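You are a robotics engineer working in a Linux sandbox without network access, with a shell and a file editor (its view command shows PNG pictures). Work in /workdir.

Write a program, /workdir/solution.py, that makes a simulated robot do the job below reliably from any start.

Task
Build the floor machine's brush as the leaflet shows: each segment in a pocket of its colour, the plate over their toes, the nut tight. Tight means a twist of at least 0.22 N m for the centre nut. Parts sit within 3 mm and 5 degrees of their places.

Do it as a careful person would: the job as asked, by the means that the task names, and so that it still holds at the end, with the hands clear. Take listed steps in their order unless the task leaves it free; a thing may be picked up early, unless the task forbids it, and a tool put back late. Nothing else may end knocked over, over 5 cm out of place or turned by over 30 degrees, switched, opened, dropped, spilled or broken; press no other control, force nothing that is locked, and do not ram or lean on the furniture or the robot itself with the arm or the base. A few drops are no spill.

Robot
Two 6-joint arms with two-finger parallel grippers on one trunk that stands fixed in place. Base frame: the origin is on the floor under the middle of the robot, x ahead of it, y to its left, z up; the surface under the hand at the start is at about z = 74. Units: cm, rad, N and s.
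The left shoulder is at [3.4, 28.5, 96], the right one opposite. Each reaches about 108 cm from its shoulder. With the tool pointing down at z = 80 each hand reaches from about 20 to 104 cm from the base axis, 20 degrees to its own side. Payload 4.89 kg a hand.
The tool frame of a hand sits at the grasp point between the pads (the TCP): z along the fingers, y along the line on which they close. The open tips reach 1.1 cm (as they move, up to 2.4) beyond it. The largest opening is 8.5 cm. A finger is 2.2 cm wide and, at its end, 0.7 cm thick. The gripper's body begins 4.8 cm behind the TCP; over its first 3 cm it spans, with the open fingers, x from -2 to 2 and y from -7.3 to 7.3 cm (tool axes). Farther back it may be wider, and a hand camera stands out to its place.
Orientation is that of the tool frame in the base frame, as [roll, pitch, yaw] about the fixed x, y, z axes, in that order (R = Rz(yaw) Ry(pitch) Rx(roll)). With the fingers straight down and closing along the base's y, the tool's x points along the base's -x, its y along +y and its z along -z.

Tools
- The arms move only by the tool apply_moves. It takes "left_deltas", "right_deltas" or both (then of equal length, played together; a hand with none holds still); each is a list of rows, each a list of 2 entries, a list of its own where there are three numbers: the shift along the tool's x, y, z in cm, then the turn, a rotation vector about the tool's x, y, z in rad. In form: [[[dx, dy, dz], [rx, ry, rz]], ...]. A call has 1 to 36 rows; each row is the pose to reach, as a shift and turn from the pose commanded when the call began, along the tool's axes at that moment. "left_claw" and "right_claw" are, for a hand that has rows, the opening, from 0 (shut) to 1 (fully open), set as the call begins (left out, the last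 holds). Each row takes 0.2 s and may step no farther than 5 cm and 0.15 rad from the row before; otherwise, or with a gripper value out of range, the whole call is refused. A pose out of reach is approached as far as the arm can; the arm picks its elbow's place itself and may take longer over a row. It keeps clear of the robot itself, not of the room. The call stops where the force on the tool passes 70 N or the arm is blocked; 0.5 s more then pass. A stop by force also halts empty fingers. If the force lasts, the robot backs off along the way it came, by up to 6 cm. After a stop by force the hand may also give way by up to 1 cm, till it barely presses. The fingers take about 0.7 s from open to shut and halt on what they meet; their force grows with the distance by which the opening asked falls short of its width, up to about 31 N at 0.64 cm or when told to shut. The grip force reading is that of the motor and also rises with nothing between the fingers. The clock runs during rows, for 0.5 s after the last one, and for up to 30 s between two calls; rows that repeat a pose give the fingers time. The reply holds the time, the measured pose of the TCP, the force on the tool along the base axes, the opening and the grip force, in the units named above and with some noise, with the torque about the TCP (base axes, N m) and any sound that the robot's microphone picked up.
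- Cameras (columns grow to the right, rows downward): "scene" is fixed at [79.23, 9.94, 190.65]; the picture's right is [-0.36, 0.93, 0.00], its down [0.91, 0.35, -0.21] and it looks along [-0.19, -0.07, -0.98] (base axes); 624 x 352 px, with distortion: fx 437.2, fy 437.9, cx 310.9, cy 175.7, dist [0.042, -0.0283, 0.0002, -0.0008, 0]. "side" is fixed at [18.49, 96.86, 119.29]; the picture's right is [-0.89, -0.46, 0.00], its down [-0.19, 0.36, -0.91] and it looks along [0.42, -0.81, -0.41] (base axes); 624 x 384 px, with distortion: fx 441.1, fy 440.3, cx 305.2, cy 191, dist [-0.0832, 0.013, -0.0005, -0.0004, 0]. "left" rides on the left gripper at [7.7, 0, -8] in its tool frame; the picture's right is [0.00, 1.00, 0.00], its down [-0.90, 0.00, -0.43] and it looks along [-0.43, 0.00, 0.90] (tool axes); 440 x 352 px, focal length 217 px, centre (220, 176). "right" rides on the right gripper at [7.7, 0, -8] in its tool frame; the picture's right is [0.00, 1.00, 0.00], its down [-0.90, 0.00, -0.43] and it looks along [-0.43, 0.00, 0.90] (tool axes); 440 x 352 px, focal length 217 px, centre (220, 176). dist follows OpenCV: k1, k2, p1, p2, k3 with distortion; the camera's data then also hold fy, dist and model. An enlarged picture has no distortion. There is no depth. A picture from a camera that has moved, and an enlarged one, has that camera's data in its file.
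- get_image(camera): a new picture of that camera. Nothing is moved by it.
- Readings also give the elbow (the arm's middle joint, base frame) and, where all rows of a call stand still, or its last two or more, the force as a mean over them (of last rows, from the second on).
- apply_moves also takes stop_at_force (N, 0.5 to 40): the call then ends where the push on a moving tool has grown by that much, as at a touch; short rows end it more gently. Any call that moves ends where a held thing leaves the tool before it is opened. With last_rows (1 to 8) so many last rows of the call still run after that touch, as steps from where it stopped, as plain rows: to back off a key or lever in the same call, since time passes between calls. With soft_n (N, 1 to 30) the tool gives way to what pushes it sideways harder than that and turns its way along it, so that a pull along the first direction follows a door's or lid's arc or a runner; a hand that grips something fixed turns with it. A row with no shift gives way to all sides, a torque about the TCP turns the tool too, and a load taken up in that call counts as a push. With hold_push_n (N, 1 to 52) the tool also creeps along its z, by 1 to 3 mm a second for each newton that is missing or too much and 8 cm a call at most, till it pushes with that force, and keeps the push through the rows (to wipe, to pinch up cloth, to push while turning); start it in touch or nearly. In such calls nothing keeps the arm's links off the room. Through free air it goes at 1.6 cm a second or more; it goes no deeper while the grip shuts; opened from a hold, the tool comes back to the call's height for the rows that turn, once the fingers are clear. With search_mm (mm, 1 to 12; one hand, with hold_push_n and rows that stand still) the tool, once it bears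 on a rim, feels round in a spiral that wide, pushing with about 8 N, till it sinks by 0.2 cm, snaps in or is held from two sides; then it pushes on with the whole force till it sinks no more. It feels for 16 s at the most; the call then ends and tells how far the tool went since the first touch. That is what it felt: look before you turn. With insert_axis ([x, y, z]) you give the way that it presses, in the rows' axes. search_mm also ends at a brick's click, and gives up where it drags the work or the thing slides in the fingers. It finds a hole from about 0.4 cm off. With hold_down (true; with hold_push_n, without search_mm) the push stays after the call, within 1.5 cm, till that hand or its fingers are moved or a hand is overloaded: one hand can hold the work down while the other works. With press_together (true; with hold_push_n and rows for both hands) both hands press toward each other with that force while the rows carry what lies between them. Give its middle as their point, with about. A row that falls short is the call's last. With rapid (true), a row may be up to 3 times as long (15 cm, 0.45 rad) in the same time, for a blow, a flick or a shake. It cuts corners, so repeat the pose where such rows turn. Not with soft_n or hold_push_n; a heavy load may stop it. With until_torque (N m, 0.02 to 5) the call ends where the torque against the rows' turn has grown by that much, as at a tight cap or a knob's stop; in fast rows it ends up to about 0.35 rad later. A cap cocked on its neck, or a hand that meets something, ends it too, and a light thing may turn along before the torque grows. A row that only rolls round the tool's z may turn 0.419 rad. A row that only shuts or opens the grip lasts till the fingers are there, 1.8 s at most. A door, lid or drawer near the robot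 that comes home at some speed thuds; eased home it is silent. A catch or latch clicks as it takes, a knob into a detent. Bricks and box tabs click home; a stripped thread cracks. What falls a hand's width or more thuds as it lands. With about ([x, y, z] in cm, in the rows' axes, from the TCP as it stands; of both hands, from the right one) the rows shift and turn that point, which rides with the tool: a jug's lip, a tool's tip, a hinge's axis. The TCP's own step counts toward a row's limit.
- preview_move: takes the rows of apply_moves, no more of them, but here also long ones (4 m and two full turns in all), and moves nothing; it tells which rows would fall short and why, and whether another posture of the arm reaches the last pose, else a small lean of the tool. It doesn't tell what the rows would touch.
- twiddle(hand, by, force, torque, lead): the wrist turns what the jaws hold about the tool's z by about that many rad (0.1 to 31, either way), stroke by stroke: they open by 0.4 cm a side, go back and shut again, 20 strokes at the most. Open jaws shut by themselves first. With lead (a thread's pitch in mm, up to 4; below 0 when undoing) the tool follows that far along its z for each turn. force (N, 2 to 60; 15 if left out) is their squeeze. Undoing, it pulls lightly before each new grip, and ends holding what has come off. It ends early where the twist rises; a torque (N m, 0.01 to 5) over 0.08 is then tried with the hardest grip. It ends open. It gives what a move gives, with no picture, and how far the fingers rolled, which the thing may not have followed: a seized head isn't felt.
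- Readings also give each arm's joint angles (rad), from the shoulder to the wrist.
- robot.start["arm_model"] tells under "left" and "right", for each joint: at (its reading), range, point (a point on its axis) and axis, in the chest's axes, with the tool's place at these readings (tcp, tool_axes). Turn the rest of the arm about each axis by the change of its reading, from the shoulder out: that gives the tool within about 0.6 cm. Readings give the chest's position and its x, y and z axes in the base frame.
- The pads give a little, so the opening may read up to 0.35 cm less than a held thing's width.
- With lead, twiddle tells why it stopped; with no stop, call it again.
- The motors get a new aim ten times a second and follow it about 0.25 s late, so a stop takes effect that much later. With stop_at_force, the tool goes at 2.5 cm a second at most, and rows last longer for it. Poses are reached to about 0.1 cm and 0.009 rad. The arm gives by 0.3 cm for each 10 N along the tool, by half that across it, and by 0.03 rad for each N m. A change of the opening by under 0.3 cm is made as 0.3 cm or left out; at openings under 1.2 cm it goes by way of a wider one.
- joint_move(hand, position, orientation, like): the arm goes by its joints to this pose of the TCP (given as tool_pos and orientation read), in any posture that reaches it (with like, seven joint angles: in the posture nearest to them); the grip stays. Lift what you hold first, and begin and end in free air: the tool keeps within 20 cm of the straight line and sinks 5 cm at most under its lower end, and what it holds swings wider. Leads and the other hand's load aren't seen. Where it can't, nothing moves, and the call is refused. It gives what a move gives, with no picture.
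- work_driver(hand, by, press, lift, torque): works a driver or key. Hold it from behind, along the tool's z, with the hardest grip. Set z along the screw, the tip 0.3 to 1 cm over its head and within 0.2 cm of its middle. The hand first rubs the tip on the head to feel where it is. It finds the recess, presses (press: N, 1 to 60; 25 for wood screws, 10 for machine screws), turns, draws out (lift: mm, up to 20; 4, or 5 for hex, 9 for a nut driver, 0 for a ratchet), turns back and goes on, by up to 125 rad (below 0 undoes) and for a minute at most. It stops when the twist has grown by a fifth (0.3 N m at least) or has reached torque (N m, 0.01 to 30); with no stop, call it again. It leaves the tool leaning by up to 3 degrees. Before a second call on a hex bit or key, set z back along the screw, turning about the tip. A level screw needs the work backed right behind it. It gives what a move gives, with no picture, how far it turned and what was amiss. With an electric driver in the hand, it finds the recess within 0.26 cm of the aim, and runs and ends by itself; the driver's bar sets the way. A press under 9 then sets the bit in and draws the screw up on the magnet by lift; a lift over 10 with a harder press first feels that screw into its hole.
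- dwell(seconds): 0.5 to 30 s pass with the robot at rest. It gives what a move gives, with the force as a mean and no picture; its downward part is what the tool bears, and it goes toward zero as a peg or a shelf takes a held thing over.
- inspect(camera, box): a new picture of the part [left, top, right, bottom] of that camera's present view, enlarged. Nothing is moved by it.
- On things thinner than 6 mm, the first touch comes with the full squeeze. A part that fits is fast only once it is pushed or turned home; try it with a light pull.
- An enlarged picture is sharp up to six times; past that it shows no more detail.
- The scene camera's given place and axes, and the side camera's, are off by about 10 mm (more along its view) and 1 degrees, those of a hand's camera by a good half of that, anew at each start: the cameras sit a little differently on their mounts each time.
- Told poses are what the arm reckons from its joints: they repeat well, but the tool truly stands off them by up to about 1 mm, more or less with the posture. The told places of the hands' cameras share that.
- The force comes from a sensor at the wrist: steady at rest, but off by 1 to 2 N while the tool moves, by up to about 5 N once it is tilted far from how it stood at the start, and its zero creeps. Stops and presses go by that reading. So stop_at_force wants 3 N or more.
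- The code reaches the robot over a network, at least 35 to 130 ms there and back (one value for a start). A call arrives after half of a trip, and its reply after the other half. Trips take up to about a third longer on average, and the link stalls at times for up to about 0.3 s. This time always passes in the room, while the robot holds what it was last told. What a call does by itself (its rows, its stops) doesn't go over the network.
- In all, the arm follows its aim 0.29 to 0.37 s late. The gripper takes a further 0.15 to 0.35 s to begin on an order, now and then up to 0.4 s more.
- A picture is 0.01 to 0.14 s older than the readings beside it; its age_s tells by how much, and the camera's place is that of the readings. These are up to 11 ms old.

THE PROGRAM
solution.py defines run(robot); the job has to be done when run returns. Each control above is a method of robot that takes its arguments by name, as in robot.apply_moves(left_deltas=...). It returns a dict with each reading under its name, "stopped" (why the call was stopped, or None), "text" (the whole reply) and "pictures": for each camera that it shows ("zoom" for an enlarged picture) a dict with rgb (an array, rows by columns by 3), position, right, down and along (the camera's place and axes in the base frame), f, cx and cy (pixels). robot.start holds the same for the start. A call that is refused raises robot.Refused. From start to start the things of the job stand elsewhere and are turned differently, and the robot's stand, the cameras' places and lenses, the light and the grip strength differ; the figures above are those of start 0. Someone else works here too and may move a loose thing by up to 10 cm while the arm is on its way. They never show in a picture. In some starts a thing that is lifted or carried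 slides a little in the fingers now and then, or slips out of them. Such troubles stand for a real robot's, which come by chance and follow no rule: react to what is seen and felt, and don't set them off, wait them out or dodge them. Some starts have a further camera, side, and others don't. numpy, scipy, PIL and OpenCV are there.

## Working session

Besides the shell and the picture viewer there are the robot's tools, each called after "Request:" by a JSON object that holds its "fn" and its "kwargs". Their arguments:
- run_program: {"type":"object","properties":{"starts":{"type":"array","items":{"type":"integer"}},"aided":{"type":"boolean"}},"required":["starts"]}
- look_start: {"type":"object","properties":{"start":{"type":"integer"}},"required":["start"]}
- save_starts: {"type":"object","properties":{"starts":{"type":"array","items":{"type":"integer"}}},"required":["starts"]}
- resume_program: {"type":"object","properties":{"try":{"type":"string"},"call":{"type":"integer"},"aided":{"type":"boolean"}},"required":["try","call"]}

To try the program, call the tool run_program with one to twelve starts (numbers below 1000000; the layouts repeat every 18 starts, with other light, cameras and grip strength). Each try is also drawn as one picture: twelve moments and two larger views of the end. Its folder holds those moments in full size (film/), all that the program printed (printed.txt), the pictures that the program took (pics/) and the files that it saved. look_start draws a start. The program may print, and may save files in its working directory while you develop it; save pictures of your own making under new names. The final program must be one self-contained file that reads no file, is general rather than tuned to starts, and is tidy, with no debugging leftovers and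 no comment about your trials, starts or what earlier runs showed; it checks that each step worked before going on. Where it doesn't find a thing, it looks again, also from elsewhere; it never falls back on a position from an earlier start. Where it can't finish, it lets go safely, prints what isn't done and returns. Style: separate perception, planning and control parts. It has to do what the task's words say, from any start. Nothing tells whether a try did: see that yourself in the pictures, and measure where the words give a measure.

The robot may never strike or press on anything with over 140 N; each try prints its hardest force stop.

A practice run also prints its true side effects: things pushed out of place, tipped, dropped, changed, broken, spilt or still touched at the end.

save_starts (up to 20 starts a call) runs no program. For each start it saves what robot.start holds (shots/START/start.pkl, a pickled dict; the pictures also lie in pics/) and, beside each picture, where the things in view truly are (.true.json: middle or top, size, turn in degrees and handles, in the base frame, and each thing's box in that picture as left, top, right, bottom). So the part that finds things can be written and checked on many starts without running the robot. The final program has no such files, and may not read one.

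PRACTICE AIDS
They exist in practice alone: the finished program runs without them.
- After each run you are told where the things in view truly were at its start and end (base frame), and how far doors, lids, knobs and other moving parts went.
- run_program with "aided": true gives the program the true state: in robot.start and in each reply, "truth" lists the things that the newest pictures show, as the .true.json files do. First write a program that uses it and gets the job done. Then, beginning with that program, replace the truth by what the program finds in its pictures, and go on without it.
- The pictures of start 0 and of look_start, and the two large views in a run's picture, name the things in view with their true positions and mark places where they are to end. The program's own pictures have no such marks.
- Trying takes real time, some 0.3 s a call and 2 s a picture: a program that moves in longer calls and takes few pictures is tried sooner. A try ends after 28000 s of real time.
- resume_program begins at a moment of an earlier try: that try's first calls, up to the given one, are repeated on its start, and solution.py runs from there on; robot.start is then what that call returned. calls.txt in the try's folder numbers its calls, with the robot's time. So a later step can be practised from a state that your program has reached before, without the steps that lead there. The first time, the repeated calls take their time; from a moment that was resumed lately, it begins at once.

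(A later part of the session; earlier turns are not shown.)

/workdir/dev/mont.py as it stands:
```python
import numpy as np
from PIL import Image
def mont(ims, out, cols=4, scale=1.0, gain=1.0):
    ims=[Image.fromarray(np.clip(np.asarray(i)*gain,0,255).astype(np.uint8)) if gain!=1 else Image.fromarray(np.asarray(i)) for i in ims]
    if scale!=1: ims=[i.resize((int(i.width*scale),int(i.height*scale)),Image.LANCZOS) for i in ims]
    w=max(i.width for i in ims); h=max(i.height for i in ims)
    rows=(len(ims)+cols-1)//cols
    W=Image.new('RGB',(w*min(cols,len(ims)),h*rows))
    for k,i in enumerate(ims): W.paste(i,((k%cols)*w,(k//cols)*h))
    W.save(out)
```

```bash
cd /workdir; ls runs; cat runs/007*/printed.txt | cut -c1-520
```

```text
002_start0
003_start0
004_start0
005_start0
006_start0
007_start0
   TEXT ['fingers rolled: 6.283', 'strokes: 4']
    {'tool_pos': [54.94, 7.73, 81.16], 'orientation': [-3.138, 0.003, -3.136], 'wrist_force': [0.3, 1.2, 0.4], 'mean force': [0.35, 1.22, 0.48], 'moment': [-0.18, 0.06, 0.0], 'width': 5.56, 'finger_force': 0.1, 'joint angles': [0.602, 0.689, 0.0, 1.522, 2.211, 1.574, 0.597]} 178.9 None
TRUTH [([55.0, 7.7, 79.2], -36.0, 0, [78.4, 80.0])]
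TRUTH [([55.0, 7.7, 76.5], 3.0, 0, [74.0, 79.1])]
   TEXT ['fingers rolled: 6.283', 'strokes: 4']
    {'tool_pos': [54.91, 7.73, 81.01], 'orientation': [3.138, 0.005, -3.137], 'wrist_force': [0.5, 1.9, 1.2], 'mean force': [0.51, 2.02, 1.06], 'moment': [-0.28, 0.08, 0.01], 'width': 5.56, 'finger_force': 0.1, 'joint angles': [0.6, 0.689, 0.0, 1.529, 2.224, 1.571, 0.595]} 209.5 None
TRUTH [([55.0, 7.7, 79.1], -36.0, 0, [78.3, 79.9])]
TRUTH [([55.0, 7.7, 76.5], 3.0, 0, [74.0, 79.1])]
   TEXT ['fingers rolled: 17.802', 'strokes: 7']
    {'tool_pos': [54.99, 7.67, 80.54], 'orientation': [-3.134, 0.007, 1.056], 'wrist_force': [-0.4, 0.7, 0.0], 'mean force': [-0.43, 0.76, 0.12], 'moment': [-0.11, -0.05, 0.0], 'width': 5.64, 'finger_force': 0.0, 'joint angles': [0.597, 0.702, 0.0, 1.517, 2.208, 1.567, 2.684]} 275.9 None
TRUTH [([55.0, 7.7, 78.7], 26.0, 0, [77.9, 79.5])]
TRUTH [([55.0, 7.7, 76.5], 3.0, 0, [74.0, 79.1])]
['stopped', 'text', 'time', 'left_tool_pos', 'left_orientation', 'left_wrist_force', 'left_mean force', 'left_moment', 'left_width', 'left_finger_force', 'left_joint angles', 'left_elbow', 'right_tool_pos', 'right_orientation', 'right_wrist_force', 'right_mean force', 'right_moment', 'right_width', 'right_finger_force', 'right_joint angles', 'right_elbow', 'chest position', 'chest axes', 'fingers rolled', 'strokes', 'truth', 'pictures']
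   TEXT ['fingers rolled: 10.524', 'strokes: 6', 'stopped: the twist at the wrist rose to the torque asked for']
    {'tool_pos': [54.94, 7.68, 80.52], 'orientation': [3.135, -0.003, -2.632], 'wrist_force': [-0.1, 1.1, -0.4], 'mean force': [-0.09, 1.08, -0.37], 'moment': [-0.15, 0.01, 0.01], 'width': 5.52, 'finger_force': 0.2, 'joint angles': [0.597, 0.698, 0.0, 1.525, 2.22, 1.564, 0.087]} 337.4 the twist at the wrist rose to the torque asked for
TRUTH [([55.0, 7.7, 78.5], 140.0, 0, [77.7, 79.3])]
TRUTH [([55.0, 7.7, 76.5], 3.0, 0, [74.0, 79.1])]
['stopped', 'text', 'time', 'left_tool_pos', 'left_orientation', 'left_wrist_force', 'left_mean force', 'left_moment', 'left_width', 'left_finger_force', 'left_joint angles', 'left_elbow', 'right_tool_pos', 'right_orientation', 'right_wrist_force', 'right_mean force', 'right_moment', 'right_width', 'right_finger_force', 'right_joint angles', 'right_elbow', 'chest position', 'chest axes', 'fingers rolled', 'strokes', 'truth', 'pictures']
   TEXT ['fingers rolled: 0.0', 'strokes: 2', 'stopped: the twist at the wrist rose to the torque asked for']
    {'tool_pos': [54.93, 7.68, 80.54], 'orientation': [3.136, -0.004, -2.665], 'wrist_force': [0.1, 0.6, 0.3], 'mean force': [-0.11, 0.61, 0.28], 'moment': [-0.1, 0.02, 0.02], 'width': 5.32, 'finger_force': 0.0, 'joint angles': [0.597, 0.698, 0.0, 1.525, 2.22, 1.566, 0.12]} 351.1 the twist at the wrist rose to the torque asked for
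TRUTH [([55.0, 7.7, 78.5], 139.0, 0, [77.7, 79.3])]
TRUTH [([55.0, 7.7, 76.5], 3.0, 0, [74.0, 79.1])]
['stopped', 'text', 'time', 'left_tool_pos', 'left_orientation', 'left_wrist_force', 'left_mean force', 'left_moment', 'left_width', 'left_finger_force', 'left_joint angles', 'left_elbow', 'right_tool_pos', 'right_orientation', 'right_wrist_force', 'right_mean force', 'right_moment', 'right_width', 'right_finger_force', 'right_joint angles', 'right_elbow', 'chest position', 'chest axes', 'fingers rolled', 'strokes', 'truth', 'pictures']
```

Request:
{"fn": "save_starts", "kwargs": {"starts": [100,101,102,103,104,105,106,107,108,109,110,111,112,113,114,115,116,117]}}

```text
shots/100: start.pkl, pics/000_scene.true.json, pics/000_right.true.json, pics/000_left.true.json, pics/000_side.true.json
shots/101: start.pkl, pics/000_scene.true.json, pics/000_right.true.json, pics/000_left.true.json, pics/000_side.true.json
shots/102: start.pkl, pics/000_scene.true.json, pics/000_right.true.json, pics/000_left.true.json, pics/000_side.true.json
shots/103: start.pkl, pics/000_scene.true.json, pics/000_right.true.json, pics/000_left.true.json, pics/000_side.true.json
shots/104: start.pkl, pics/000_scene.true.json, pics/000_right.true.json, pics/000_left.true.json, pics/000_side.true.json
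shots/105: start.pkl, pics/000_scene.true.json, pics/000_right.true.json, pics/000_left.true.json, pics/000_side.true.json
shots/106: start.pkl, pics/000_scene.true.json, pics/000_right.true.json, pics/000_left.true.json, pics/000_side.true.json
shots/107: start.pkl, pics/000_scene.true.json, pics/000_right.true.json, pics/000_left.true.json, pics/000_side.true.json
shots/108: start.pkl, pics/000_scene.true.json, pics/000_right.true.json, pics/000_left.true.json, pics/000_side.true.json
shots/109: start.pkl, pics/000_scene.true.json, pics/000_right.true.json, pics/000_left.true.json, pics/000_side.true.json
shots/110: start.pkl, pics/000_scene.true.json, pics/000_right.true.json, pics/000_left.true.json, pics/000_side.true.json
shots/111: start.pkl, pics/000_scene.true.json, pics/000_right.true.json, pics/000_left.true.json, pics/000_side.true.json
shots/112: start.pkl, pics/000_scene.true.json, pics/000_right.true.json, pics/000_left.true.json, pics/000_side.true.json
shots/113: start.pkl, pics/000_scene.true.json, pics/000_right.true.json, pics/000_left.true.json, pics/000_side.true.json
shots/114: start.pkl, pics/000_scene.true.json, pics/000_right.true.json, pics/000_left.true.json, pics/000_side.true.json
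shots/115: start.pkl, pics/000_scene.true.json, pics/000_right.true.json, pics/000_left.true.json, pics/000_side.true.json
shots/116: start.pkl, pics/000_scene.true.json, pics/000_right.true.json, pics/000_left.true.json, pics/000_side.true.json
shots/117: start.pkl, pics/000_scene.true.json, pics/000_right.true.json, pics/000_left.true.json, pics/000_side.true.json
```

```bash
cd /workdir; python3 -c "
import pickle,sys,json,glob
sys.path.insert(0,'dev')
from mont import *
S=[pickle.load(open(f'shots/{i}/start.pkl','rb')) for i in list(range(18))+list(range(100,118))]
mont([s['pictures']['left' if i%2 else 'right']['rgb'] for i,s in enumerate(S)],'view/a.png',8,0.53)
for i,s in zip(list(range(18))+list(range(100,118)),S):
    lf=None
    for f in glob.glob(f'shots/{i}/pics/*.true.json'):
        for t in json.load(open(f))['things']:
            if 'leaflet' in t['name']: lf=(t['centre'],t['yaw'])
    if i<18 or i>112: print(i,list(s['pictures']),[(p['f'],p['cx'],p['cy'],'dist' in p) for p in (s['pictures']['left'],s['pictures']['right'])],lf)
"
```

```text
0 ['scene', 'right', 'left', 'side'] [(217.4, 220.0, 176.0, False), (217.4, 220.0, 176.0, False)] ([86.1, -2.6, 87.3], -86.0)
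1 ['scene', 'right', 'left', 'side'] [(217.4, 220.0, 176.0, False), (217.4, 220.0, 176.0, False)] None
2 ['scene', 'right', 'left', 'side'] [(217.4, 220.0, 176.0, False), (217.4, 220.0, 176.0, False)] None
3 ['scene', 'right', 'left', 'side'] [(217.4, 220.0, 176.0, False), (217.4, 220.0, 176.0, False)] ([93.2, -11.0, 87.3], -90.0)
4 ['scene', 'right', 'left', 'side'] [(217.4, 220.0, 176.0, False), (217.4, 220.0, 176.0, False)] ([103.4, 6.0, 87.3], -90.0)
5 ['scene', 'right', 'left', 'side'] [(217.4, 220.0, 176.0, False), (217.4, 220.0, 176.0, False)] None
6 ['scene', 'right', 'left', 'side'] [(217.4, 220.0, 176.0, False), (217.4, 220.0, 176.0, False)] ([88.4, -9.0, 87.3], -90.0)
7 ['scene', 'right', 'left', 'side'] [(217.4, 220.0, 176.0, False), (217.4, 220.0, 176.0, False)] None
8 ['scene', 'right', 'left', 'side'] [(217.4, 220.0, 176.0, False), (217.4, 220.0, 176.0, False)] ([87.3, 11.5, 87.3], -88.0)
9 ['scene', 'right', 'left', 'side'] [(217.4, 220.0, 176.0, False), (217.4, 220.0, 176.0, False)] ([88.4, -4.0, 87.3], -90.0)
10 ['scene', 'right', 'left', 'side'] [(217.4, 220.0, 176.0, False), (217.4, 220.0, 176.0, False)] None
11 ['scene', 'right', 'left', 'side'] [(217.4, 220.0, 176.0, False), (217.4, 220.0, 176.0, False)] ([91.3, -11.0, 87.3], -91.0)
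12 ['scene', 'right', 'left', 'side'] [(217.4, 220.0, 176.0, False), (217.4, 220.0, 176.0, False)] ([91.4, 4.6, 87.3], -91.0)
13 ['scene', 'right', 'left', 'side'] [(217.4, 220.0, 176.0, False), (217.4, 220.0, 176.0, False)] None
14 ['scene', 'right', 'left', 'side'] [(217.4, 220.0, 176.0, False), (217.4, 220.0, 176.0, False)] ([98.4, 1.0, 87.3], -90.0)
15 ['scene', 'right', 'left', 'side'] [(217.4, 220.0, 176.0, False), (217.4, 220.0, 176.0, False)] ([88.4, 1.0, 87.3], -90.0)
16 ['scene', 'right', 'left', 'side'] [(217.4, 220.0, 176.0, False), (217.4, 220.0, 176.0, False)] None
17 ['scene', 'right', 'left', 'side'] [(217.4, 220.0, 176.0, False), (217.4, 220.0, 176.0, False)] None
113 ['scene', 'right', 'left', 'side'] [(217.4, 220.0, 176.0, False), (217.4, 220.0, 176.0, False)] None
114 ['scene', 'right', 'left', 'side'] [(217.4, 220.0, 176.0, False), (217.4, 220.0, 176.0, False)] ([88.4, -9.0, 87.3], -90.0)
115 ['scene', 'right', 'left', 'side'] [(217.4, 220.0, 176.0, False), (217.4, 220.0, 176.0, False)] None
116 ['scene', 'right', 'left', 'side'] [(217.4, 220.0, 176.0, False), (217.4, 220.0, 176.0, False)] ([87.3, 11.5, 87.3], -88.0)
117 ['scene', 'right', 'left', 'side'] [(217.4, 220.0, 176.0, False), (217.4, 220.0, 176.0, False)] ([88.4, -4.0, 87.3], -90.0)
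```

View /workdir/view/a.png

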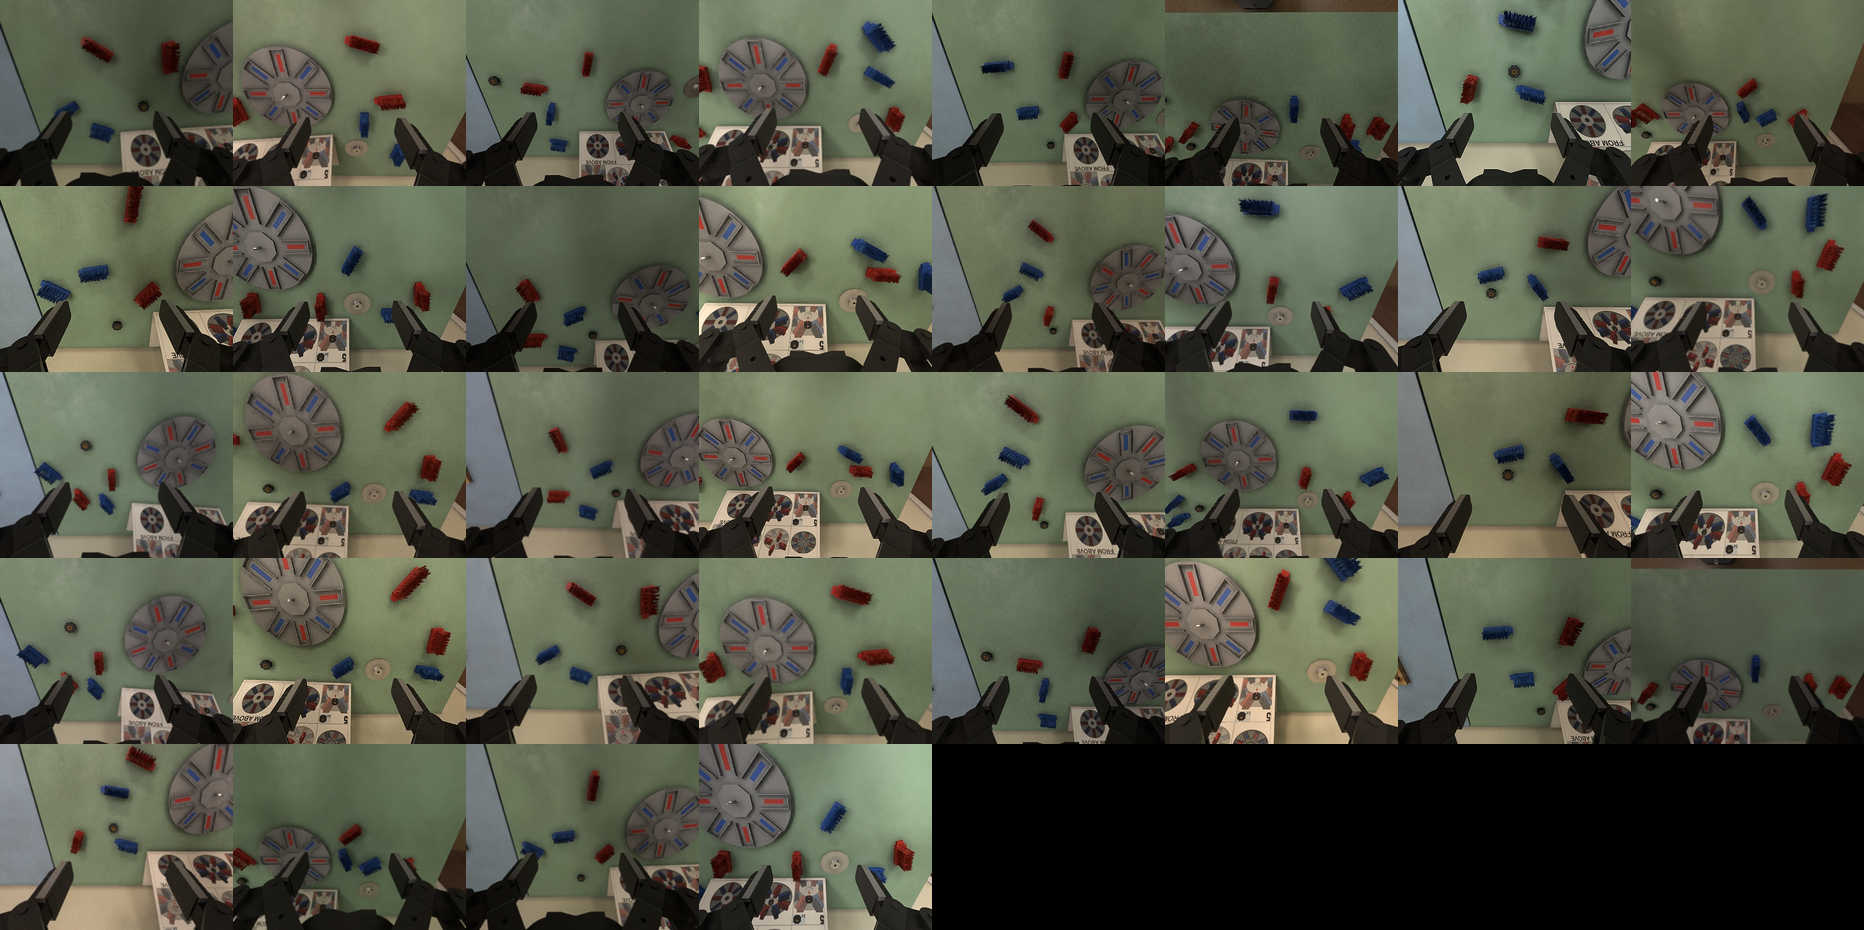

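```bash
cd /workdir; cat > dev/col.py <<'EOF'
import pickle,sys,json,glob,numpy as np,cv2
sys.path.insert(0,'dev')
from mont import *
np.set_printoptions(precision=2, suppress=True, linewidth=160)
ids=list(range(18))+list(range(100,118))
out=[];out2=[]
stat=[]
for i in ids:
    s=pickle.load(open(f'shots/{i}/start.pkl','rb'))
    for c in ('left','right','scene'):
        im=cv2.GaussianBlur(s['pictures'][c]['rgb'].astype(np.float32),(0,0),0.8)
        l=np.log(im+6)
        g=l[...,1]-(l[...,0]+l[...,2])/2; w=l[...,0]-l[...,2]
        m=(g>0.1)&(im[...,1]>30)&(abs(w)<0.6)
        g0,w0=np.median(g[m]),np.median(w[m])
        stat.append([g0,w0,np.median(im[...,1][m]),np.std(g[m]),np.std(w[m]),m.mean()])
        if (i,c) in [(0,'right'),(10,'right'),(11,'left'),(102,'right'),(111,'left'),(5,'scene'),(7,'scene'),(1,'scene')]:
            a=np.clip(128+(g-g0)*400,0,255).astype(np.uint8); b=np.clip(128+(w-w0)*90,0,255).astype(np.uint8)
            out.append(cv2.applyColorMap(a,cv2.COLORMAP_TURBO)[:,:440,::-1]); out2.append(cv2.applyColorMap(b,cv2.COLORMAP_TURBO)[:,:440,::-1])
stat=np.array(stat); print(stat.min(0),np.median(stat,0),stat.max(0))
mont(out[:4]+out2[:4]+out[4:]+out2[4:],'view/a.png',4,0.9)
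EOF
python3 dev/col.py
```

```text
[ 0.12  0.   86.49  0.01  0.01  0.18] [  0.17   0.13 111.12   0.01   0.03   0.49] [  0.2    0.24 164.47   0.03   0.13   0.69]
```

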